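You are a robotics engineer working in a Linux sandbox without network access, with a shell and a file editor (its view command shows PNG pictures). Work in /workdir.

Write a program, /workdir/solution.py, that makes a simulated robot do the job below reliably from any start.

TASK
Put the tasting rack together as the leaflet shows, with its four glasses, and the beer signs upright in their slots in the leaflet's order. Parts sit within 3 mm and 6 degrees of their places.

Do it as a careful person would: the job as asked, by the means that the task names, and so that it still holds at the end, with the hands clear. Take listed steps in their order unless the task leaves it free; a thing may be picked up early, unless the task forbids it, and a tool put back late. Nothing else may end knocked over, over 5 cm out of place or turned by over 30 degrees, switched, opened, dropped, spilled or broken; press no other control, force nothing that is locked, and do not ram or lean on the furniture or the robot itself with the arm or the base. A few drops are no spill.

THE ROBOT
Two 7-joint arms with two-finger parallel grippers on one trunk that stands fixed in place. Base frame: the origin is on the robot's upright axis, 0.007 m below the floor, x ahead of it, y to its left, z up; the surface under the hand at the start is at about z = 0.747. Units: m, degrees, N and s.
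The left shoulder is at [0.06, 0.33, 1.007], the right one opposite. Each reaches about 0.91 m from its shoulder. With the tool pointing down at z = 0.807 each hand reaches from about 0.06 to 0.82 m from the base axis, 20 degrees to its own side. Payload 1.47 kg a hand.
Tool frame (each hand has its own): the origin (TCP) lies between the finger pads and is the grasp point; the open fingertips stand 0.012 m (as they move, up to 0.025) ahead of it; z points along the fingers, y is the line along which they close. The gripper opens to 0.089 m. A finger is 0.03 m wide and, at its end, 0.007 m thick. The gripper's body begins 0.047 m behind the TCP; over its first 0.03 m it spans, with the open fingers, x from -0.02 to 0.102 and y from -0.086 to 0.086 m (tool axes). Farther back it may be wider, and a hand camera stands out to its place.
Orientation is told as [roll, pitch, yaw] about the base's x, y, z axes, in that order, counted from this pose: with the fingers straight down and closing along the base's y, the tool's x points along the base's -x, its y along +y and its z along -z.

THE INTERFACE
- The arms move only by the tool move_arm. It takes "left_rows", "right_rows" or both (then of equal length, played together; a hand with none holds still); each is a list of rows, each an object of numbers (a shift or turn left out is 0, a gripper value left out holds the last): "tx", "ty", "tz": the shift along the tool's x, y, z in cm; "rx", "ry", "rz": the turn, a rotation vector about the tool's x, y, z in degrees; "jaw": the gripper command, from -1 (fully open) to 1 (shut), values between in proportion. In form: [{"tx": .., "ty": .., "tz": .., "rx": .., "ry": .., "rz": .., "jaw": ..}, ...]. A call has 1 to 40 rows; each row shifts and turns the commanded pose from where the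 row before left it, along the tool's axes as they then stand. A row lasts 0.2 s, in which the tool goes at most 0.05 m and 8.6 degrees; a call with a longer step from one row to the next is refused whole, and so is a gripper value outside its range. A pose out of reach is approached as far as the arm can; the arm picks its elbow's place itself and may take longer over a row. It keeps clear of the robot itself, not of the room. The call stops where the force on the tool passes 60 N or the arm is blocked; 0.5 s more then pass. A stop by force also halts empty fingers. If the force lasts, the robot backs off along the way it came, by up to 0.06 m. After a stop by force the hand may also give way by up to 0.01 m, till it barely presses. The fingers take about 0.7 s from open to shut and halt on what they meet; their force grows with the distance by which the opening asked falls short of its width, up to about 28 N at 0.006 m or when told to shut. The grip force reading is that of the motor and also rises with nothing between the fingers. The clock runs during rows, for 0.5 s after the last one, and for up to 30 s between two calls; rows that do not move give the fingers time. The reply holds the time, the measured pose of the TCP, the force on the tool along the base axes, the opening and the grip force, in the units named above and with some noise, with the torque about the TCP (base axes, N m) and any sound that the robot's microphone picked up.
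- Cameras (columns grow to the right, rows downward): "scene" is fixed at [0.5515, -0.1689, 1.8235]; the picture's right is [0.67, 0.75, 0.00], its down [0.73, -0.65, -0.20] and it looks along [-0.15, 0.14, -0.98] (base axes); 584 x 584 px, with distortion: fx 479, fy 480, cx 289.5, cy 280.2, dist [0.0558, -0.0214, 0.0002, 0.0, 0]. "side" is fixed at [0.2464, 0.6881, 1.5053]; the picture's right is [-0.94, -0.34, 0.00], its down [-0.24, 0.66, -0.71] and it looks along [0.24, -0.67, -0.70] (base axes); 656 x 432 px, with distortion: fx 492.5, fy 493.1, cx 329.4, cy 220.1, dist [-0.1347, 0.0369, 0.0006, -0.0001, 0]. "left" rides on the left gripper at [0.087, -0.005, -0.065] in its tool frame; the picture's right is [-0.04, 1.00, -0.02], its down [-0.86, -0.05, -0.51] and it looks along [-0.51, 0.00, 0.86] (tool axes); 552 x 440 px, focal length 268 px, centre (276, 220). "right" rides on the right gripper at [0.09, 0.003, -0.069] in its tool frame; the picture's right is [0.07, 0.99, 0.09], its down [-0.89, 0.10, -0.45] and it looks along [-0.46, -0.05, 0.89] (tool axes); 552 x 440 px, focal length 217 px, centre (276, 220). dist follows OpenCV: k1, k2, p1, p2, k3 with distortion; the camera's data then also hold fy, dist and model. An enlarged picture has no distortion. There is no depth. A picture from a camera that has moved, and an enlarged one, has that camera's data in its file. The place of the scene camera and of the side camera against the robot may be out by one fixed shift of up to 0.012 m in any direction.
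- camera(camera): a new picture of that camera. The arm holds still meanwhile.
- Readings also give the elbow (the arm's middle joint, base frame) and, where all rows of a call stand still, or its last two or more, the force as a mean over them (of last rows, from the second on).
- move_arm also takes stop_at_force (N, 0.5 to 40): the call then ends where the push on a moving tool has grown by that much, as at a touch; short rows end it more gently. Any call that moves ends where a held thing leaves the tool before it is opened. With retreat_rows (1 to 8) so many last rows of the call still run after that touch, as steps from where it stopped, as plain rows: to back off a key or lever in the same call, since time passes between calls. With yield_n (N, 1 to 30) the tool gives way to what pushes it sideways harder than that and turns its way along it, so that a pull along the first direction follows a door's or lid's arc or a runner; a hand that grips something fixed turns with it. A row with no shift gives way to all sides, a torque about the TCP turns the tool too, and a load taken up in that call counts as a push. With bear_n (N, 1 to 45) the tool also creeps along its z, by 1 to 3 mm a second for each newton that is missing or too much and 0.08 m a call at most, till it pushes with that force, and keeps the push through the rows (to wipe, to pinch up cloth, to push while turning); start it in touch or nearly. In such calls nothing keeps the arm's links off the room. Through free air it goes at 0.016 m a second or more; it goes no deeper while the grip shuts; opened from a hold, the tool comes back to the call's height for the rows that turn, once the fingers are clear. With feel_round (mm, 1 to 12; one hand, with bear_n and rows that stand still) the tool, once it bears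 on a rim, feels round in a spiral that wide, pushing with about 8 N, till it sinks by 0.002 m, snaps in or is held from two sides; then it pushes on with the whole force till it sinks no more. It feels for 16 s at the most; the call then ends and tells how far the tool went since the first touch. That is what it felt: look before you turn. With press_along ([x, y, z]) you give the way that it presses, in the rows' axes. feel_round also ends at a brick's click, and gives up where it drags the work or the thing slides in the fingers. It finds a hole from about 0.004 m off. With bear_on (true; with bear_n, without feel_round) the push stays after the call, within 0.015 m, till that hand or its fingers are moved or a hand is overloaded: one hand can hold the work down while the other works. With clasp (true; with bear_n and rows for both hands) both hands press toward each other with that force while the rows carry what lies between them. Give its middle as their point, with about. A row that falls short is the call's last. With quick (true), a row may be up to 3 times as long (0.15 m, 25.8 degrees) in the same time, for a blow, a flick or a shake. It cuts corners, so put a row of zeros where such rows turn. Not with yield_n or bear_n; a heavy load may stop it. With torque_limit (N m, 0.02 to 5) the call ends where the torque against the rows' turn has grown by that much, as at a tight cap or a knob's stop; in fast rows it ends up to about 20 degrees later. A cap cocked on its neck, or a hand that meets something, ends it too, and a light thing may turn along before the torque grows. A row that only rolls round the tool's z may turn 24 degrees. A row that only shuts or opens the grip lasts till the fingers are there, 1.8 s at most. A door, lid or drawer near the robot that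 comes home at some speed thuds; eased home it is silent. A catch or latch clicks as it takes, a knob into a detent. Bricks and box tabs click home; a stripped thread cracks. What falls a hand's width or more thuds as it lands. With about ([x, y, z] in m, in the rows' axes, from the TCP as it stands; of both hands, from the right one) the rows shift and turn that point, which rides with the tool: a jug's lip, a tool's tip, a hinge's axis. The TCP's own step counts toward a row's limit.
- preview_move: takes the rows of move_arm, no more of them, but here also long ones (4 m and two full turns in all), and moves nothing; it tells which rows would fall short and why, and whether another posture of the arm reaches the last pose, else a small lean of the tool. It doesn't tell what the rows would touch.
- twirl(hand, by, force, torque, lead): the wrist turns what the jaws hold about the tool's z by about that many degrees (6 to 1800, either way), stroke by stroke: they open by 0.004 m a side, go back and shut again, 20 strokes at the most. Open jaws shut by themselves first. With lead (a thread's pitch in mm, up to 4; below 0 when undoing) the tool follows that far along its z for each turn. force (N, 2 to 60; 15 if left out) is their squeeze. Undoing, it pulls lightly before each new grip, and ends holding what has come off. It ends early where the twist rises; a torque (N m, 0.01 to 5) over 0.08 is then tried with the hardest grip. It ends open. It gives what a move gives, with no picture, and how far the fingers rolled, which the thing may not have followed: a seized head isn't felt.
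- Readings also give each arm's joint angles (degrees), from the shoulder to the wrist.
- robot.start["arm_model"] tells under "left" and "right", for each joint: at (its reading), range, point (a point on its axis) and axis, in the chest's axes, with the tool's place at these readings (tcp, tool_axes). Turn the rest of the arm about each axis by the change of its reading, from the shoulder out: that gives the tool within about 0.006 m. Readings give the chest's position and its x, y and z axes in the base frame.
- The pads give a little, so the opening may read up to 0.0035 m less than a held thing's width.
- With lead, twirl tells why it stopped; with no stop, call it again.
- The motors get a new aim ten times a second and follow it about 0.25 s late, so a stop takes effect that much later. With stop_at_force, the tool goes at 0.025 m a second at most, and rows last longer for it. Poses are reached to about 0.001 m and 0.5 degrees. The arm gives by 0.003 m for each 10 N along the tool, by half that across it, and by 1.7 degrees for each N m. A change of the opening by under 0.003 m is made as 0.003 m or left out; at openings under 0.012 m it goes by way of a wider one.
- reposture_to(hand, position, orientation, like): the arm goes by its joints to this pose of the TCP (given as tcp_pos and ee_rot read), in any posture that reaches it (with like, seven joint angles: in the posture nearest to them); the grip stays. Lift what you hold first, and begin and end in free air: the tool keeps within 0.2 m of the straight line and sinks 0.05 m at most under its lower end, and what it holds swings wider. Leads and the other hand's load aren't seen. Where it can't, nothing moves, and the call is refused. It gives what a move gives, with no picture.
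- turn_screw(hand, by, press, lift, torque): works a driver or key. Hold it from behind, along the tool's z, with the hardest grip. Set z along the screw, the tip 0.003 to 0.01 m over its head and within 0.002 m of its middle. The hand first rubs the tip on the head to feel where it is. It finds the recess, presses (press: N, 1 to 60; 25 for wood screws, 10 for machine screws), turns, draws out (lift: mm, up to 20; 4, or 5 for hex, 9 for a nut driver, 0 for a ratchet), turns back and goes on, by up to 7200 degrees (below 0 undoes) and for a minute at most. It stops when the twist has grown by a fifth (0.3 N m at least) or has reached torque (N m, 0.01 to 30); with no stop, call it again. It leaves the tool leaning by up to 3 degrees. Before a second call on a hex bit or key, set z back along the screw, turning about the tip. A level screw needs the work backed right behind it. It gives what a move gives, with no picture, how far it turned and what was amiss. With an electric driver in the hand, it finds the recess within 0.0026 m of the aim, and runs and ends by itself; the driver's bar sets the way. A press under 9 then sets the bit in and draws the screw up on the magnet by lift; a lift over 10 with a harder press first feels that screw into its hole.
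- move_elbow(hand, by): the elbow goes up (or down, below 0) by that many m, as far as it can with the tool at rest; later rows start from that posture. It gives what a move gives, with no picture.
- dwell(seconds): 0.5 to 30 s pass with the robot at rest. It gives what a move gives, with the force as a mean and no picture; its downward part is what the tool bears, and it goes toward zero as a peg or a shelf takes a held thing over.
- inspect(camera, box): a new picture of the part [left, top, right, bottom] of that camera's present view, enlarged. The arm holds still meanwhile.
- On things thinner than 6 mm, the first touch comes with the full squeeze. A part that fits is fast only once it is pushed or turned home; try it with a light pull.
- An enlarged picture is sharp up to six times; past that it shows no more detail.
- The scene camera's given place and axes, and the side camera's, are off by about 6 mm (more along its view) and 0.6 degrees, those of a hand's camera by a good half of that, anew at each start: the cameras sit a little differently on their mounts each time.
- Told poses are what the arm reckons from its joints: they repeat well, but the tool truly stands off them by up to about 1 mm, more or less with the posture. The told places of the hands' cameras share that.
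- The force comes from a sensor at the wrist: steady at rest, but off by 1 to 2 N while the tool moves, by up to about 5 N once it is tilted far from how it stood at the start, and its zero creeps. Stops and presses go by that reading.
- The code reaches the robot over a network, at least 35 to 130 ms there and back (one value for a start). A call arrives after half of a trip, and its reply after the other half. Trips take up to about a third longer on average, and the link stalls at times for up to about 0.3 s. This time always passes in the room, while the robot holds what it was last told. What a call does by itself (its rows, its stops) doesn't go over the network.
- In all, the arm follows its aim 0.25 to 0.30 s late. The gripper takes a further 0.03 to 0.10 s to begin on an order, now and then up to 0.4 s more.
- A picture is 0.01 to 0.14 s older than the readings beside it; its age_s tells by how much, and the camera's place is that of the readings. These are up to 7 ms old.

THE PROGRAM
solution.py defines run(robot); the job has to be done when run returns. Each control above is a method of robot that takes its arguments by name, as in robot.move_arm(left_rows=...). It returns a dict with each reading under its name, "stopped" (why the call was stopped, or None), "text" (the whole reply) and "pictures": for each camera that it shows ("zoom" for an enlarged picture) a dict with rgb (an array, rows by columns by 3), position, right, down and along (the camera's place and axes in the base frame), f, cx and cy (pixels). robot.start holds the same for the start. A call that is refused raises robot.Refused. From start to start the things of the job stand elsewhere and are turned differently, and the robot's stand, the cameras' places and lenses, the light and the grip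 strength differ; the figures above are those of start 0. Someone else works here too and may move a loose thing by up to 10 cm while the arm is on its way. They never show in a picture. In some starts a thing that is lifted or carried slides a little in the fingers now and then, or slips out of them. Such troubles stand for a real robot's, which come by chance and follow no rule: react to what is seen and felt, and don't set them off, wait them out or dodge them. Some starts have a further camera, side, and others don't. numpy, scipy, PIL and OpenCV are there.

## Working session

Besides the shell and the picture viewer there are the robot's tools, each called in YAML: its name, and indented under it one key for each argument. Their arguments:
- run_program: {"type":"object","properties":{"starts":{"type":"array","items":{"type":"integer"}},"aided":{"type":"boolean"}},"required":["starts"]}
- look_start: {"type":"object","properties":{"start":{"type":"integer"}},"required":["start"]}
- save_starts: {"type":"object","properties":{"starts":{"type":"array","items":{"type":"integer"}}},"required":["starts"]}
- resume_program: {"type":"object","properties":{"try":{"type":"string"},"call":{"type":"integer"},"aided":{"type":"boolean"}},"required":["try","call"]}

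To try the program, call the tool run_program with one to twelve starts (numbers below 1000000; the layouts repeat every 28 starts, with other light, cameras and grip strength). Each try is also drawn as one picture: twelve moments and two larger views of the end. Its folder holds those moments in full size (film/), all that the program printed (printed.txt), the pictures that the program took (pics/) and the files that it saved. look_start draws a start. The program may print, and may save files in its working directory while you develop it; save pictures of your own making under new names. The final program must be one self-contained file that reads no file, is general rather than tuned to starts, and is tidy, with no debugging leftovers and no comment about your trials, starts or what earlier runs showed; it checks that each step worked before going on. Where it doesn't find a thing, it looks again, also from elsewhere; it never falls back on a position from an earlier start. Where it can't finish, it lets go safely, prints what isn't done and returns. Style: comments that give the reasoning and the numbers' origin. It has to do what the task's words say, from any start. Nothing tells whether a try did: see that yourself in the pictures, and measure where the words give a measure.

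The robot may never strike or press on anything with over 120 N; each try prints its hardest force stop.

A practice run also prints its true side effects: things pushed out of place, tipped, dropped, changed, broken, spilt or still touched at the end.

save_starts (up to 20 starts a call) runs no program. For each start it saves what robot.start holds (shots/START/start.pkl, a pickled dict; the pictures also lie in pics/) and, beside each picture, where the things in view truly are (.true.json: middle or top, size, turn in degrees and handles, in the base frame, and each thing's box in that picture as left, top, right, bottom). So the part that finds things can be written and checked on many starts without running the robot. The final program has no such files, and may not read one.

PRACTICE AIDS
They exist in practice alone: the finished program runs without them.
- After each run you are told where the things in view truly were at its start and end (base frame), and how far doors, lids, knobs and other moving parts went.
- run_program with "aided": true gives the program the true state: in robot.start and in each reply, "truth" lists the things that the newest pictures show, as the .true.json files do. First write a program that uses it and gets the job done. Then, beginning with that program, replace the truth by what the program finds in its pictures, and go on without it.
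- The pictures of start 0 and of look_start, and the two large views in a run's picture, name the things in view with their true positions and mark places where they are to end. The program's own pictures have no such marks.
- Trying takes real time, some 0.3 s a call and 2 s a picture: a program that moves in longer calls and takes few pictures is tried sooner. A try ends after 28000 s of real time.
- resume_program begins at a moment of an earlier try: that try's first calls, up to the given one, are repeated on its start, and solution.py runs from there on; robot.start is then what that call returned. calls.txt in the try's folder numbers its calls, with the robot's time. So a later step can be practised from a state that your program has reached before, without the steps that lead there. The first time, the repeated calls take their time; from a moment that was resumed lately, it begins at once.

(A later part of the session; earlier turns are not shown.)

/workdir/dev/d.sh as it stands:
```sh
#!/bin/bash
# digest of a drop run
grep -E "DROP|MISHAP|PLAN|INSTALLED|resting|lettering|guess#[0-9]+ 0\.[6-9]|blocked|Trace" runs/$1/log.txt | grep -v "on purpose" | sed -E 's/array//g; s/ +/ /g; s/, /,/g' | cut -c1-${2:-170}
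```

View /workdir/dev/m.png

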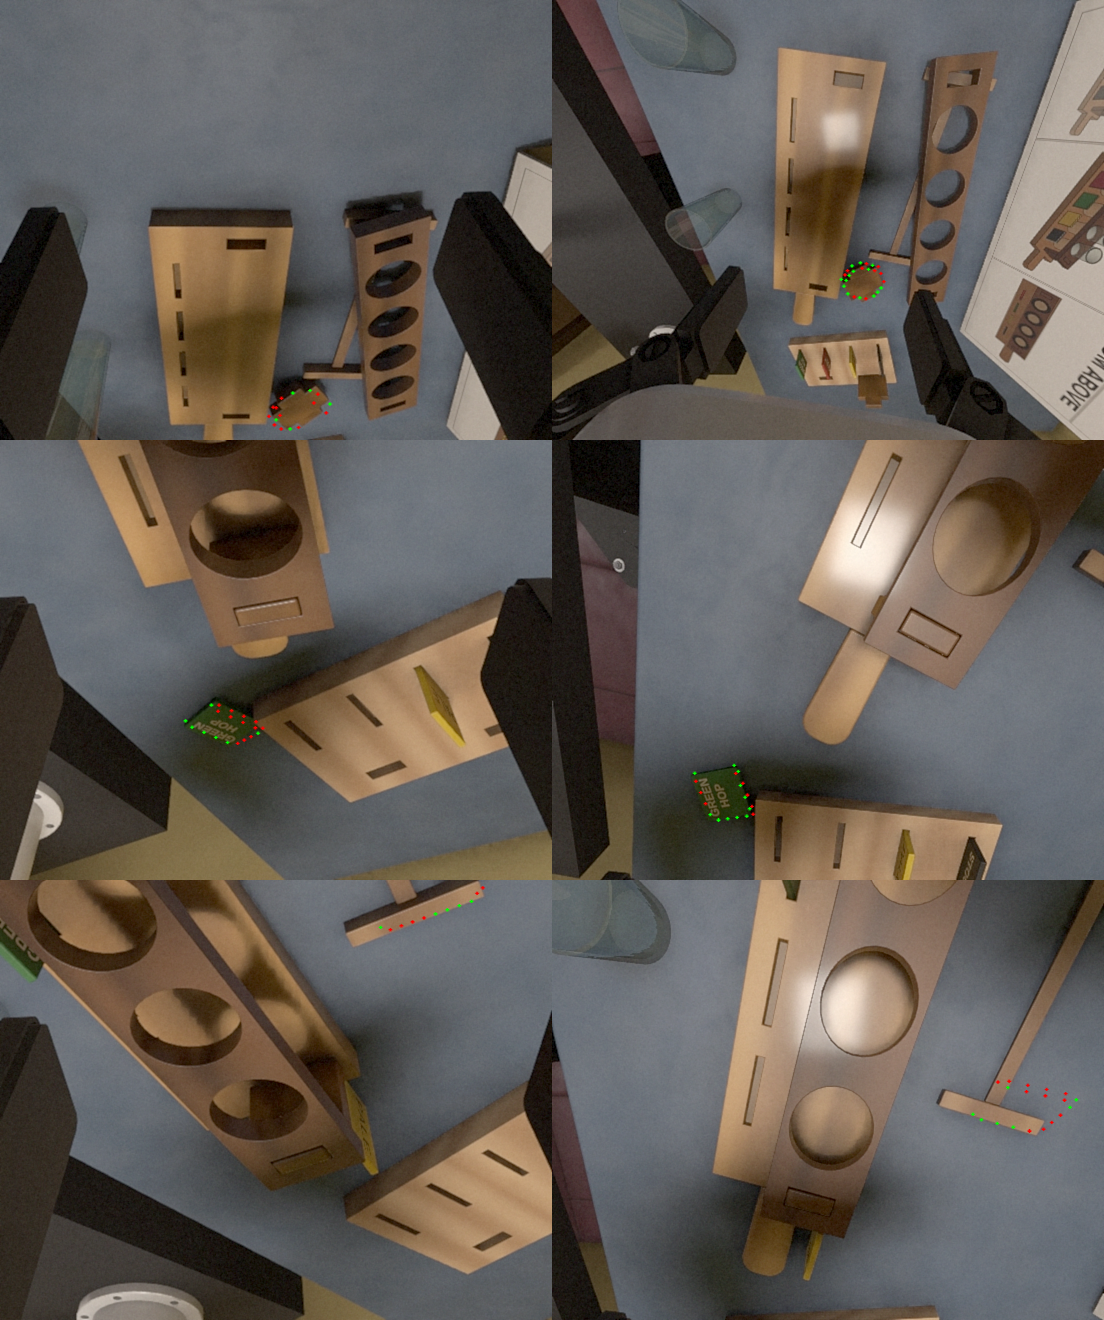

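```bash
cd /workdir && for s in 1 2 23; do echo == $s; dev/d.sh 018_start$s 150 | grep -v -E "lettering|INSTALLED .* True|PLAN (sign|upright|rail) [12]\.[0-9]+ "; done
```

```text
== 1
 33 68 guess#2 0.87 [0.579 0.124 0.763] [0. 0. 1.] [('l','0.94/207'),('r','0.86/166'),('s','0.61/31')] [-0. -0.1 -0.7]
 46 101 DROP upright 7 of 25 [ 0.474 -0.192 0.879]
 54 112 resting#8 (([ 0.474,-0.192,0.74 ]),0.14) [(0.45,0.37),(0.4,0.33),(0.38,0.35),(0.31,0.15),(0.31,0.2)]
 62 112 resting#12 (([ 0.474,-0.192,0.74 ]),0.25) [(0.69,0.43),(0.57,0.42),(0.4,0.51),(0.4,0.51),(0.38,0.39)]
 64 112 guess#13 0.84 [ 0.481 -0.386 0.764] [0. 1. 0.01] [('l','0.80/64'),('r','0.97/71')] [-0.7 -0.6 0.1]
 64 112 PLAN upright 7.76 right w59 (270,-36,0) [ 0. 17. 29.] from [ 0.481 -0.386 0.764] to [0.448 0.173 0.758] paddle 
 92 182 DROP upright 13 of 16 [ 0.399 -0.121 0.789]
 101 191 resting#22 (([ 0.399,-0.121,0.74 ]),0.14) [(0.52,0.39),(0.49,0.41),(0.46,0.46),(0.46,0.64),(0.45,0.64)]
 103 191 guess#23 0.83 [ 0.399 -0.121 0.758] [-0. -0.01 1. ] [('l','0.97/80'),('r','0.75/73')] [-0.7 0. -0.1]
 129 245 DROP sign 16 of 18 [0.495 0.116 0.785]
 138 253 resting#32 (([0.495,0.116,0.74 ]),0.14) [(0.81,0.81),(0.76,0.56),(0.65,0.42),(0.61,0.35),(0.6,0.53)]
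 147 253 resting#36 (([0.495,0.116,0.74 ]),0.25) [(0.89,0.69),(0.79,0.83),(0.67,0.43),(0.64,0.65),(0.61,0.36)]
 159 268 guess#41 0.67 [0.495 0.118 0.756] [ 0. -0.1 0.99] [('l','0.73/67'),('s','0.67/32')] [ 0. 0.8 -2.3]
 164 278 resting#42 (([0.495,0.116,0.74 ]),inf) [(0.95,0.48),(0.91,0.56),(0.74,0.57),(0.72,0.31),(0.7,0.4)]
 176 300 resting#46 (([0.495,0.116,0.74 ]),inf) [(0.86,0.53),(0.73,0.42),(0.69,0.43),(0.55,0.5),(0.55,0.33)]
 184 315 guess#49 0.61 [ 0.579 -0.032 0.745] [0. 0.26 0.96] [('r','0.67/65')] [ 85.9 -145.9 -13.8]
 189 326 resting#50 (([0.495,0.116,0.74 ]),inf) [(0.92,0.64),(0.78,0.42),(0.73,0.33),(0.66,0.28),(0.63,0.35)]
 205 353 resting#54 (([0.495,0.116,0.74 ]),inf) [(0.9,0.52),(0.86,0.57),(0.63,0.38),(0.61,0.48),(0.56,0.52)]
 213 362 MISHAP the sign cannot be found
 221 369 resting#59 (([0.495,0.116,0.74 ]),0.14) [(1.07,0.72),(0.98,0.61),(0.67,0.47),(0.66,0.55),(0.64,0.38)]
 230 369 guess#62 0.79 [0.496 0.118 0.757] [ 0.03 -0.14 0.99] [('l','0.97/67'),('r','0.86/21'),('s','0.60/32')] [ 0.7 1.1 -2.1]
 260 430 DROP sign 5 of 16 [ 0.52 -0.276 0.784]
 268 438 resting#73 (([ 0.52 ,-0.276,0.74 ]),0.14) [(1.13,0.99),(0.44,0.37),(0.35,0.39),(0.33,0.23),(0.32,0.22)]
 270 438 guess#74 0.83 [ 0.615 -0.285 0.742] [-0.01 -1. 0.01] [('l','0.64/44'),('r','1.00/93')] [ 0.3 -0.1 -0.7]
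 273 445 PLAN sign 8.10 left w47 (90,-36,0) [ -0. -22. 31.] from [ 0.615 -0.285 0.743] to [0.485 0.05 0.758] paddle 
 304 512 DROP sign 7 of 17 [ 0.442 -0.086 0.857]
 314 522 resting#85 (([ 0.442,-0.086,0.74 ]),0.14) [(1.1,0.62),(0.67,0.23),(0.66,0.25),(0.65,0.33),(0.64,0.35)]
 327 533 resting#89 (([ 0.442,-0.086,0.74 ]),0.25) [(1.04,0.56),(0.76,0.46),(0.74,0.27),(0.67,0.46),(0.66,0.33)]
 348 560 resting#95 (([ 0.442,-0.086,0.74 ]),inf) [(0.91,0.57),(0.9,0.46),(0.74,0.57),(0.71,0.31),(0.68,0.28)]
 363 582 resting#99 (([ 0.442,-0.086,0.74 ]),inf) [(0.86,0.55),(0.72,0.43),(0.7,0.43),(0.56,0.43),(0.55,0.51)]
 371 596 guess#102 0.65 [ 0.579 -0.036 0.748] [-0.03 0.14 0.99] [('r','0.71/67')] [ 94.4 -87.5 -10.9]
 373 602 PLAN sign 15.50 left w43 (270,-45,90) [17. 24. 12.] from [ 0.592 -0.039 0.759] to [ 0.57 -0.144 0.742] None RELAY
 379 624 MISHAP the sign is not where it should be
 386 630 resting#106 (([ 0.592,-0.039,0.74 ]),0.14) [(1.0,0.71),(0.55,0.53),(0.46,0.52),(0.35,0.79),(0.28,0.51)]
 394 630 resting#110 (([ 0.592,-0.039,0.74 ]),0.25) [(0.92,0.66),(0.67,0.48),(0.66,0.56),(0.63,0.49),(0.61,0.55)]
 411 653 resting#116 (([ 0.592,-0.039,0.74 ]),inf) [(0.93,0.47),(0.9,0.55),(0.73,0.57),(0.7,0.32),(0.67,0.4)]
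 415 661 guess#117 0.64 [0.486 0.24 0.753] [ 0.02 -0.75 -0.66] [('l','0.77/25'),('r','0.69/9')] [-19.4 125.6 -26.5]
 425 668 resting#120 (([ 0.592,-0.039,0.74 ]),inf) [(0.86,0.55),(0.73,0.42),(0.7,0.43),(0.57,0.42),(0.55,0.33)]
 435 686 resting#124 (([ 0.592,-0.039,0.74 ]),inf) [(0.84,0.51),(0.74,0.64),(0.71,0.4),(0.63,0.59),(0.62,0.42)]
 442 696 guess#126 0.66 [ 0.401 -0.185 0.763] [ 1. -0.03 -0.04] [('l','1.00/39'),('r','0.49/44'),('s','0.62/27')] [-0.9 -0.5 1.2]
 475 752 DROP sign 15 of 15 [ 0.463 -0.084 0.787]
 486 762 resting#139 (([ 0.463,-0.084,0.74 ]),0.14) [(1.11,0.65),(0.7,0.25),(0.65,0.29),(0.64,0.27),(0.63,0.31)]
 495 773 guess#142 0.70 [ 0.389 -0.011 0.753] [-0.02 -0.25 0.97] [('l','0.00/0'),('r','0.78/54'),('s','0.00/0')] [-82.6 4.3 -5.7]
 498 773 PLAN sign 15.50 right w47 (270,126,0) [ -0. -24. -1.] from [ 0.395 -0.012 0.777] to [ 0.579 -0.137 0.742] None RELAY
 502 786 MISHAP the sign is not where it should be
 509 799 guess#147 0.62 [ 0.398 -0.007 0.775] [-0.06 -0.28 -0.96] [('l','0.00/0'),('r','0.69/53'),('s','0.00/0')] [-80.8 8.9 -7.5]
 512 799 resting#148 (([ 0.395,-0.012,0.74 ]),0.14) [(0.88,0.56),(0.77,0.45),(0.76,0.41),(0.75,0.27),(0.74,0.38)]
 521 807 resting#152 (([ 0.395,-0.012,0.74 ]),0.25) [(0.86,0.66),(0.72,0.27),(0.68,0.37),(0.66,0.31),(0.65,0.49)]
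 535 819 guess#157 0.66 [ 0.462 -0.082 0.759] [0. 0.01 1. ] [('l','0.97/48'),('r','1.00/35'),('s','0.23/48')] [-1.6 -0.1 0.1]
 540 829 resting#158 (([ 0.395,-0.012,0.74 ]),inf) [(0.94,0.48),(0.91,0.57),(0.74,0.58),(0.72,0.32),(0.68,0.42)]
 554 854 resting#162 (([ 0.395,-0.012,0.74 ]),inf) [(0.85,0.54),(0.73,0.42),(0.7,0.42),(0.57,0.45),(0.55,0.33)]
 568 875 resting#166 (([ 0.395,-0.012,0.74 ]),inf) [(0.84,0.51),(0.72,0.63),(0.71,0.37),(0.62,0.33),(0.62,0.36)]
 583 894 resting#170 (([ 0.395,-0.012,0.74 ]),inf) [(0.89,0.51),(0.86,0.58),(0.64,0.4),(0.57,0.49),(0.56,0.3)]
 589 903 MISHAP the sign cannot be found
 596 913 resting#175 (([ 0.395,-0.012,0.74 ]),0.14) [(0.9,0.54),(0.61,0.28),(0.61,0.5),(0.6,0.21),(0.59,0.21)]
 609 922 resting#179 (([ 0.395,-0.012,0.74 ]),0.25) [(1.0,0.63),(0.67,0.23),(0.67,0.44),(0.62,0.33),(0.61,0.17)]
 623 922 guess#184 0.72 [ 0.463 -0.084 0.757] [-0. 0.01 1. ] [('l','0.89/48'),('r','0.45/48'),('s','0.91/48')] [-1.1 -1.5 -2.1]
 623 922 MISHAP end of the drop test
== 2
 37 74 guess#2 0.93 [ 0.689 -0.044 0.766] [-0. -0. 1.] [('r','0.99/249'),('s','0.90/238')] [ 0.7 -0.6 0.8]
 48 104 DROP upright 13 of 26 [ 0.476 -0.04 0.879]
 57 117 resting#8 (([ 0.476,-0.04 ,0.742]),0.14) [(0.65,0.43),(0.54,0.5),(0.36,0.29),(0.34,0.26),(0.3,0.18)]
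 68 124 resting#12 (([ 0.476,-0.04 ,0.742]),0.25) [(0.66,0.25),(0.63,0.29),(0.6,0.28),(0.6,0.44),(0.57,0.35)]
 70 124 guess#13 0.89 [ 0.549 -0.216 0.75 ] [-0. -0.93 0.36] [('l','0.88/67'),('r','0.96/99')] [ 0.2 0. -0.4]
 70 124 PLAN upright 3.20 right w57 (90,-12,0) [-0. -4. 42.] from [ 0.549 -0.216 0.75 ] to [0.444 0.12 0.759] paddle 
 96 180 DROP upright 3 of 16 [ 0.474 -0.347 0.839]
 105 189 resting#22 (([ 0.474,-0.347,0.742]),0.14) [(0.6,0.44),(0.59,0.67),(0.54,0.32),(0.41,0.18),(0.4,0.14)]
 107 189 guess#23 0.89 [ 0.479 -0.382 0.758] [-0. -0. 1.] [('l','0.92/74'),('r','0.92/73')] [ 0.2 -0.1 -0.8]
 149 267 DROP sign 12 of 20 [0.502 0.061 0.838]
 159 279 resting#37 (([0.502,0.061,0.742]),0.14) [(1.12,0.96),(0.86,0.65),(0.66,0.39),(0.66,0.67),(0.62,0.34)]
 161 279 guess#38 0.94 [ 0.566 -0.036 0.744] [ 0. -1. -0.01] [('l','1.00/38'),('r','1.00/61')] [ 0.5 1. -0.3]
 164 285 PLAN sign 15.65 left w45 (270,90,0) [ -0. -22. 12.] from [ 0.542 -0.038 0.743] to [0.59 0.22 0.744] None RELAY
 178 325 PLAN sign 6.00 left w45 (90,-36,0) [ -0. -22. 31.] from [0.59 0.22 0.743] to [0.5 0.075 0.759] paddle 
 207 389 DROP sign 16 of 17 [0.502 0.01 0.787]
 217 399 resting#51 (([0.502,0.01 ,0.742]),0.14) [(0.75,0.56),(0.65,0.36),(0.62,0.4),(0.56,0.42),(0.55,0.42)]
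 228 405 resting#55 (([0.502,0.01 ,0.742]),0.25) [(0.92,0.62),(0.82,0.78),(0.61,0.46),(0.59,0.34),(0.54,0.56)]
 241 420 guess#60 0.86 [0.503 0.01 0.758] [0. 0.08 1. ] [('l','0.97/48'),('s','0.87/48')] [ 0.7 0.2 -0.7]
 268 473 DROP sign 8 of 16 [ 0.505 -0.069 0.838]
 277 482 resting#69 (([ 0.505,-0.069,0.742]),0.14) [(1.25,0.9),(0.84,0.53),(0.81,0.62),(0.81,0.51),(0.8,0.44)]
 279 482 guess#70 0.94 [ 0.565 -0.18 0.743] [-0. -1. 0.] [('l','0.98/48'),('r','0.99/93')] [ 0.4 -0.4 -0.8]
 283 490 PLAN sign 8.67 right w45 (270,54,0) [ -0. -24. 26.] from [ 0.543 -0.171 0.743] to [ 0.586 -0.364 0.759] block RELAY
 328 574 DROP sign 10 of 16 [ 0.506 -0.119 0.816]
 338 584 resting#88 (([ 0.506,-0.119,0.742]),0.14) [(1.1,0.85),(0.82,0.5),(0.77,0.46),(0.75,0.38),(0.71,0.41)]
 340 584 guess#89 0.92 [ 0.568 -0.159 0.743] [-0. 1. -0.] [('l','0.98/54'),('r','0.95/75')] [ 0.4 -0.3 -0.9]
 343 591 PLAN sign 9.43 right w45 (90,54,0) [ 0. 24. 26.] from [ 0.545 -0.164 0.743] to [ 0.572 -0.379 0.759] block RELAY
 380 655 MISHAP end of the drop test
== 23
 33 64 guess#2 0.97 [0.591 0.173 0.758] [-0. -0. 1.] [('l','0.98/107'),('r','0.99/180')] [-0.3 -0.4 -1.3]
 46 97 DROP upright 22 of 22 [0.399 0.25 0.831]
 55 109 resting#8 (([0.399,0.25 ,0.736]),0.14) [(0.84,0.91),(0.68,0.47),(0.6,0.38),(0.38,0.37),(0.35,0.24)]
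 57 109 guess#9 0.91 [0.308 0.207 0.742] [ 0.01 -1. 0.01] [('l','0.94/97'),('r','0.93/94')] [ 0.1 -0.3 -1.1]
 57 109 PLAN upright 6.94 left w55 (90,-36,0) [ -0. -18. 37.] from [0.326 0.24 0.742] to [0.4 0.27 0.753] paddle 
 64 128 MISHAP the fingers met something on their way to the upright
 75 143 guess#11 0.73 [0.326 0.241 0.741] [-0. -1. 0.01] [('l','0.58/98'),('r','0.94/95')] [-0.1 0.6 -1.5]
 75 143 PLAN upright 6.90 left w55 (270,54,0) [ -0. -20. 32.] from [0.326 0.241 0.741] to [0.4 0.27 0.753] paddle 
 101 194 DROP upright 6 of 16 [ 0.372 -0.08 0.833]
 110 203 resting#20 (([ 0.372,-0.08 ,0.736]),0.14) [(0.49,0.34),(0.45,0.17),(0.42,0.21),(0.42,0.18),(0.41,0.14)]
 121 203 resting#24 (([ 0.372,-0.08 ,0.736]),0.25) [(0.78,0.34),(0.6,0.26),(0.58,0.28),(0.57,0.35),(0.49,0.37)]
 126 203 guess#26 0.70 [ 0.261 -0.297 0.742] [-0.07 -0.95 0.3 ] [('r','0.49/72'),('s','0.97/66')] [ 0.8 -5.2 -3.9]
 128 203 PLAN upright 6.52 right w55 (90,-36,0) [ -0. -13. 38.] from [ 0.261 -0.297 0.742] to [ 0.403 -0.005 0.753] paddle 
 182 322 DROP sign 9 of 20 [0.448 0.108 0.851]
 191 332 resting#41 (([0.448,0.108,0.736]),0.14) [(0.98,0.61),(0.64,0.32),(0.63,0.43),(0.58,0.43),(0.56,0.29)]
 199 332 resting#45 (([0.448,0.108,0.736]),0.25) [(0.94,0.67),(0.94,0.65),(0.87,0.86),(0.61,0.46),(0.58,0.35)]
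 206 332 guess#48 0.84 [ 0.491 -0.062 0.74 ] [ 0.01 1. -0. ] [('r','0.89/93'),('s','0.85/30')] [ 0.1 -0.5 0.5]
 209 346 PLAN sign 9.40 right w43 (90,54,0) [ 0. 24. 25.] from [ 0.469 -0.055 0.74 ] to [ 0.59 -0.076 0.745] None RELAY
 253 439 DROP sign 7 of 18 [0.429 0.041 0.852]
 265 458 resting#61 (([0.429,0.041,0.736]),0.14) [(1.21,0.96),(0.9,0.59),(0.75,0.53),(0.69,0.44),(0.67,0.42)]
 267 458 guess#62 0.93 [ 0.414 -0.076 0.739] [-0. -1. 0.01] [('l','0.95/66'),('r','0.99/93')] [ 0.7 0.3 -0.4]
 271 464 PLAN sign 8.03 left w43 (90,-45,0) [ -0. -24. 28.] from [ 0.414 -0.075 0.739] to [0.454 0.164 0.753] paddle 
 302 541 DROP sign 16 of 17 [0.455 0.101 0.78 ]
 313 555 resting#74 (([0.455,0.101,0.736]),0.14) [(1.2,0.63),(1.15,0.67),(1.1,0.46),(0.93,0.41),(0.91,0.41)]
 325 555 resting#78 (([0.455,0.101,0.736]),0.25) [(1.09,0.75),(1.0,0.47),(0.98,0.46),(0.93,0.5),(0.89,0.44)]
 340 576 guess#83 0.63 [0.456 0.104 0.762] [ 0. -0.06 1. ] [('l','0.79/19'),('s','0.64/34')] [25.2 2. 17.3]
 345 586 resting#84 (([0.455,0.101,0.736]),inf) [(0.99,0.57),(0.81,0.62),(0.72,0.32),(0.7,0.69),(0.67,0.28)]
 350 597 guess#86 0.62 [0.6 0.297 0.749] [-0.46 0.13 0.88] [('l','0.70/46')] [143.8 65.7 -6.1]
 354 604 MISHAP no hand can bring the sign to its place
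 359 616 resting#90 (([0.599,0.302,0.736]),0.14) [(1.12,0.67),(0.45,0.56),(0.45,0.6),(0.4,0.5),(0.33,0.61)]
 367 616 resting#94 (([0.599,0.302,0.736]),0.25) [(1.06,0.69),(0.94,0.7),(0.84,0.49),(0.63,0.31),(0.59,0.57)]
 374 629 guess#97 0.63 [0.427 0.337 0.75 ] [ 0.13 -0.89 -0.43] [('l','0.73/38')] [-37.5 111.6 -19.7]
 385 650 resting#100 (([0.599,0.302,0.736]),inf) [(0.99,0.58),(0.82,0.63),(0.73,0.31),(0.7,0.64),(0.67,0.27)]
 397 673 resting#104 (([0.599,0.302,0.736]),inf) [(0.79,0.4),(0.76,0.38),(0.74,0.4),(0.7,0.33),(0.59,0.33)]
 409 693 resting#108 (([0.599,0.302,0.736]),inf) [(0.91,0.5),(0.73,0.38),(0.73,0.52),(0.63,0.37),(0.6,0.38)]
 420 709 resting#112 (([0.599,0.302,0.736]),inf) [(1.03,0.76),(1.03,0.69),(0.73,0.4),(0.66,0.39),(0.64,0.29)]
 431 724 MISHAP the sign cannot be found
 437 730 resting#117 (([0.599,0.302,0.736]),0.14) [(0.95,0.67),(0.44,0.72),(0.43,0.8),(0.35,0.65),(0.32,0.55)]
 445 730 resting#121 (([0.599,0.302,0.736]),0.25) [(0.99,0.73),(0.91,0.68),(0.84,0.46),(0.68,0.36),(0.64,0.53)]
 458 753 guess#126 0.73 [0.451 0.102 0.752] [-0. -0.22 0.97] [('l','1.00/16')] [18.6 -0.3 6.9]
 458 753 PLAN sign 5.59 left w43 (90,-36,0) [ -0. -23. 30.] from [0.451 0.102 0.752] to [0.454 0.102 0.753] paddle 
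 462 763 MISHAP the sign is not where it should be
 462 763 INSTALLED sign False
 472 783 DROP sign 12 of 16 [ 0.319 -0.118 0.852]
 481 792 resting#131 (([ 0.319,-0.118,0.736]),0.14) [(0.71,0.61),(0.71,0.5),(0.5,0.59),(0.49,0.37),(0.48,0.31)]
 483 792 guess#132 0.89 [ 0.289 -0.154 0.757] [ 0.21 -0. 0.98] [('l','0.97/55'),('r','0.91/40')] [-0.2 0.1 -0.6]
 514 844 resting#141 (([0.451,0.102,0.736]),0.14) [(1.24,0.55),(1.13,0.57),(1.12,0.36),(0.94,0.35),(0.91,0.44)]
 526 844 resting#145 (([0.451,0.102,0.736]),0.25) [(1.08,0.65),(1.02,0.43),(0.99,0.4),(0.9,0.4),(0.86,0.42)]
 546 869 resting#151 (([0.451,0.102,0.736]),inf) [(0.99,0.58),(0.81,0.62),(0.73,0.33),(0.69,0.64),(0.67,0.29)]
 560 897 resting#155 (([0.451,0.102,0.736]),inf) [(0.79,0.41),(0.76,0.42),(0.72,0.36),(0.7,0.33),(0.64,0.28)]
 566 908 guess#157 0.68 [0.553 0.056 0.744] [-0.08 0.02 1. ] [('l','0.74/65')] [95.9 16. -9.9]
 571 916 PLAN sign 16.47 right w43 (270,-126,0) [ 0. 24. -3.] from [0.551 0.056 0.766] to [ 0.55 -0.079 0.739] None RELAY
 584 945 MISHAP the fingers closed to 0 mm on the sign
 593 957 resting#163 (([0.555,0.057,0.736]),0.14) [(1.15,0.7),(1.06,0.61),(0.66,0.39),(0.5,0.67),(0.49,0.38)]
 595 957 guess#164 0.79 [0.441 0.104 0.758] [ 0. 0.99 -0.11] [('l','0.84/55'),('r','0.89/18')] [-1. -0.7 0.4]
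 598 964 MISHAP no hand can bring the sign to its place
 604 990 guess#167 0.73 [0.441 0.105 0.756] [-0.01 1. -0.03] [('l','0.83/63'),('r','0.70/24')] [-1.1 -0. 0.1]
 604 990 MISHAP no hand can bring the sign to its place
 608 1005 guess#168 0.88 [0.442 0.105 0.756] [ 0.01 1. -0.01] [('l','1.00/65'),('r','0.80/25')] [-0.3 -0.3 -0.6]
 608 1005 MISHAP no hand can bring the sign to its place
 608 1005 INSTALLED sign False
 608 1005 MISHAP the sign could not be fitted
```

```bash
cd /workdir && ls && wc -l src/*.py && cat dev/build.sh && cat src/a_geom.py src/b_shapes.py
```

```text
__pycache__
bak
dev
pics
runs
shots
solution.py
src
start0
    89 src/a_geom.py
   194 src/b_shapes.py
   303 src/c_fit.py
   112 src/d_body.py
   332 src/e_find.py
   162 src/f_arm.py
    50 src/g_rig.py
   181 src/h_move.py
   210 src/i_parts.py
   363 src/j_survey.py
   105 src/k_plan.py
   269 src/l_job.py
  2370 total
#!/bin/bash
# usage: dev/build.sh [extra files appended]
cd /workdir; cat src/[a-z]_*.py "$@" > solution.py; python3 -m py_compile solution.py && wc -l solution.py
import collections
import contextlib
import copy
import itertools

import cv2
import numpy as np
from scipy.spatial.transform import Rotation

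MM = 0.001
DEG = np.pi / 180
X, Y, Z = np.eye(3)


# ---------------------------------------------------------------------------
# Frames (4 x 4 matrices; metres and radians throughout)
# ---------------------------------------------------------------------------

def frame(position=(0, 0, 0), rotation=None):
    T = np.eye(4)
    T[:3, 3] = position
    if rotation is not None:
        T[:3, :3] = rotation
    return T


def shift(x=0.0, y=0.0, z=0.0):
    return frame((x, y, z))


def turn(vector):
    return frame(rotation=Rotation.from_rotvec(vector).as_matrix())


def flat(position, yaw):
    """A level frame at this position."""
    return frame(position) @ turn(Z * yaw)


def nudge(six):
    """The frame of a shift (first three) and a rotation vector (last three)."""
    return frame(six[:3]) @ turn(six[3:])


def six_of(T):
    return np.r_[T[:3, 3], Rotation.from_matrix(T[:3, :3]).as_rotvec()]


def inverse(T):
    return frame(-T[:3, :3].T @ T[:3, 3], T[:3, :3].T)


def apply(T, points):
    return np.asarray(points) @ T[:3, :3].T + T[:3, 3]


def yaw_of(T):
    return np.arctan2(T[1, 0], T[0, 0])


def lean_of(T):
    """The angle between a frame's z and the vertical."""
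    return np.arccos(np.clip(T[2, 2], -1, 1))


def wrap(angle, period=2 * np.pi):
    return (angle + period / 2) % period - period / 2


def norm(v):
    return np.linalg.norm(v, axis=-1)


def unit(v):
    return v / np.maximum(norm(v), 1e-12)[..., None]


def dot(a, b):
    return (a * b).sum(-1)


def best_of(scored):
    """The tuple with the highest first item."""
    return max(scored, key=lambda item: item[0])


def spread(x, y, z, rx, ry, rz):
    """Standard deviations of a pose along and about its own axes, given in mm and degrees."""
    return np.array([x * MM, y * MM, z * MM, rx * DEG, ry * DEG, rz * DEG])


# ---------------------------------------------------------------------------
# The kit's shapes
# ---------------------------------------------------------------------------
# Proportions in mm for a kit whose rail is 340 mm long, measured in enlarged
# pictures. All parts of a kit share one size factor, which is found by looking.

BOARD = (340.0, 113.1, 18.4)        # the paddle without its handle
HANDLE = (82.0, 35.0)
MORTISE = (13.6, 32.0)
MORTISE_X, RACK_Y = 150.4, 20.6     # the uprights' places on the board
SLOT = (48.8, 6.45)
SLOT_Y = -37.0
STATIONS = (102.0, 34.0, -34.0, -102.0)   # slots and glass holes, from the handle on
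RAIL = (339.6, 59.7, 12.2)
RAIL_MORTISE = (13.6, 32.0)
HOLE_RADIUS = 24.9
UPRIGHT = (60.0, 12.3, 42.0)        # between its shoulders
TENON = (30.6, 13.0)                # width and length, the same at both ends
SIGN = (47.5, 5.2, 43.4)
SIGN_DEPTH = 9.3                    # how deep a sign stands in a slot
GLASS = (20.2, 27.1, 94.6)          # radius at the foot and at the rim, height
GLASS_WALL = 2.1
BLOCK = (148.5, 202.4, 18.4)
STOCK = [(46.4, y, 90) for y in (-51.5, 51.5)] + [(-36.0, y, 0) for y in (-81, -27, 27, 81)]   # its slots
BEVEL = 1.2
SHEET = (448.0, 320.0)              # the leaflet, which has a size factor of its own
SHEET_LEAN = 60 * DEG
PANEL = ((-140.0, 85.0), (-5.0, 165.0))   # the part of the sheet in which the finished rack is drawn
DRAWING = (147.0, 61.0)             # that drawing's wooden parts

TAPS = np.linspace(-0.4, 0.4, 5)    # where a piece of edge is sampled, along its length


class Shape:
    """A thing's sharp edges, the boxes with which it hides others, and further boxes to keep out of (mm)."""

    def __init__(self):
        self.lines, self.rings, self.solids, self.keep_out = [], [], [], []
        self._pieces = {}

    def line(self, a, b, normals, widths, bevel=0.0):
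        """An edge between two faces, with their outward normals and their widths."""
        self.lines.append((np.array(a, float), np.array(b, float), np.array(normals, float), widths, bevel))

    def box(self, centre, size, bevel=0.0, without=None):
        """A solid box; the edges round the face whose normal is `without` are left out."""
        centre, half = np.array(centre, float), np.array(size) / 2
        self.solids.append((centre, half))
        for k in range(3):
            i, j = (k + 1) % 3, (k + 2) % 3
            for si, sj in itertools.product((-1, 1), repeat=2):
                normals = np.eye(3)[[i, j]] * [[si], [sj]]
                if without is not None and (normals @ without).max() > 0.5:
                    continue
                middle, along = centre + normals.sum(0) * half, np.eye(3)[k] * half
                self.line(middle - along, middle + along, normals, (size[j], size[i]), bevel)

    def pocket(self, x, y, size, depth):
        """The rim of a rectangular hole in the face z = 0."""
        for k, side in itertools.product((0, 1), (-1, 1)):
            out, along = np.eye(3)[k] * side, np.eye(3)[1 - k] * size[1 - k] / 2
            middle = np.array([x, y, 0]) + out * size[k] / 2
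            self.line(middle - along, middle + along, (Z, -out), (10.0, depth))

    def pieces(self, length, eye):
        """The edges cut into pieces: sample points, face normals, face widths, bevel, the edge's number."""
        if length not in self._pieces:
            parts = [cut_line(*line, length) for line in self.lines]
            parts += [cut_ring(*ring, length) for ring in self.rings]
            self._pieces[length] = joined(parts)
        return self._pieces[length]


def joined(parts):
    numbers = np.repeat(np.arange(len(parts)), [len(part[0]) for part in parts])
    return [np.concatenate(column) for column in zip(*parts)] + [numbers]


def cut_line(a, b, normals, widths, bevel, length):
    trim = unit(b - a) * max(bevel, 0.1 * length)       # corners are blurred or rounded
    a, b = a + trim, b - trim
    n = max(1, int(round(norm(b - a) / length)))
    t = (np.arange(n)[:, None] + 0.5 + TAPS) / n
    return (a + t[..., None] * (b - a), np.tile(normals, (n, 1, 1)),
            np.tile(np.array(widths, float), (n, 1)), np.full(n, bevel))


def cut_ring(centre, radius, up, outward, widths, length):
    """A level circle between a flat face (normal `up` * z) and a wall (`outward` = 1 or -1)."""
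    n = max(12, int(round(2 * np.pi * radius / length)))
    angle = (np.arange(n)[:, None] + TAPS) * 2 * np.pi / n
    radial = np.stack([np.cos(angle), np.sin(angle), 0 * angle], -1)
    normals = np.stack([np.tile(Z * up, (n, 1)), outward * radial[:, 2]], 1)
    return centre + radius * radial, normals, np.tile(np.array(widths, float), (n, 1)), np.zeros(n)


class GlassShape(Shape):
    """A see-through cone, origin under its foot. Its outline depends on the eye's place."""

    def __init__(self):
        super().__init__()
        foot, rim, height = GLASS
        self.keep_out = [(Z * height / 2, np.array([a * rim, b * rim, height / 2])) for a, b in ((1, 0.6), (0.6, 1))]
        # For rough searches it has 12 facets, whose upper and lower edges show from every side.
        for degrees in range(0, 360, 30):
            before, out, after, following = (turn(Z * (degrees + k) * DEG)[:3, 0] for k in (-15, 0, 15, 30))
            self.line(out * foot, out * rim + Z * height, (before, after), (0, 0))
            for radius, z in ((foot, 0.0), (rim, height)):
                self.line(out * radius + Z * z, following * radius + Z * z, (Z, -Z), (0, 0))

    def pieces(self, length, eye):
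        foot, rim, height = GLASS
        wide = (99.0, 99.0)
        parts = [cut_ring(Z * height, rim, 1, 1, wide, length),
                 cut_ring(Z * height, rim - GLASS_WALL, 1, -1, wide, length)]
        slope = (rim - foot) / height
        grazing = (foot + slope * eye[2]) / max(norm(eye[:2]), 1e-6)
        if grazing < 0.97:
            ring = cut_ring(Z * 0.0, foot, -1, 1, wide, length)
            ring[1][:, 1] = unit(ring[1][:, 1] - slope * Z)
            parts.append(ring)
            for side in (-1, 1):
                angle = np.arctan2(eye[1], eye[0]) + side * np.arccos(max(grazing, -1))
                out = np.array([np.cos(angle), np.sin(angle), 0])
                parts.append(cut_line(out * foot, out * rim + Z * height,
                                      np.array([unit(eye), -unit(eye)]), wide, 0.0, length))
        return joined(parts)


def paddle_shape():
    """Origin in the middle of the board's top, x toward the handle, the slots at -y."""
    shape = Shape()
    shape.box((0, 0, -BOARD[2] / 2), BOARD)
    shape.solids.append((np.array([(BOARD[0] + HANDLE[0]) / 2, 0, -BOARD[2] / 2]),
                         np.array([*HANDLE, BOARD[2] + 2]) / 2))
    for x in (-MORTISE_X, MORTISE_X):
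        shape.pocket(x, RACK_Y, MORTISE, TENON[1])
    for x in STATIONS:
        shape.pocket(x, SLOT_Y, SLOT, SIGN_DEPTH)
    return shape


def rail_shape():
    """Origin in the middle of its top, x along it."""
    shape = Shape()
    shape.box((0, 0, -RAIL[2] / 2), RAIL)
    for x in (-MORTISE_X, MORTISE_X):
        shape.pocket(x, 0, RAIL_MORTISE, RAIL[2])
    shape.rings = [(X * x, HOLE_RADIUS, 1, -1, (10.0, RAIL[2])) for x in STATIONS]
    return shape


def upright_shape():
    """Origin between its lower shoulders, y through its thickness."""
    shape = Shape()
    tenon = (TENON[0], UPRIGHT[1], TENON[1])
    shape.box((0, 0, UPRIGHT[2] / 2), UPRIGHT, BEVEL)
    whole, shape.lines = shape.lines, []
    for a, b, *faces in whole:
        if a[0] == b[0]:
            shape.line(a, b, *faces)
        else:                                           # the tenons are flush with the faces
            shoulder = X * (UPRIGHT[0] - TENON[0]) / 2
            shape.line(a, a + shoulder, *faces)
            shape.line(b - shoulder, b, *faces)
    shape.box((0, 0, UPRIGHT[2] + TENON[1] / 2), tenon, BEVEL, without=-Z)
    shape.box((0, 0, -TENON[1] / 2), tenon, BEVEL, without=Z)
    return shape


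def sign_shape():
    """Origin where it leaves its slot, y through its thickness."""
    shape = Shape()
    shape.box((0, 0, SIGN[2] / 2 - SIGN_DEPTH), SIGN, BEVEL)
    return shape


def block_shape():
    """Origin in the middle of its top; the uprights stand at +x, the signs at -x."""
    shape = Shape()
    shape.box((0, 0, -BLOCK[2] / 2), BLOCK)
    for x, y, degrees in STOCK:
        shape.pocket(x, y, MORTISE if degrees else SLOT, SIGN_DEPTH)
    return shape


def leaflet_shape():
    """Origin in the middle of the sheet's lower edge, x to its right, y up it."""
    shape = Shape()
    shape.box((0, SHEET[1] / 2, -1), (*SHEET, 2))
    shape.keep_out = [(np.array([0, SHEET[1] / 2, -60]), np.array([SHEET[0] / 2 + 5, SHEET[1] / 2 + 5, 63]))]
    return shape
```

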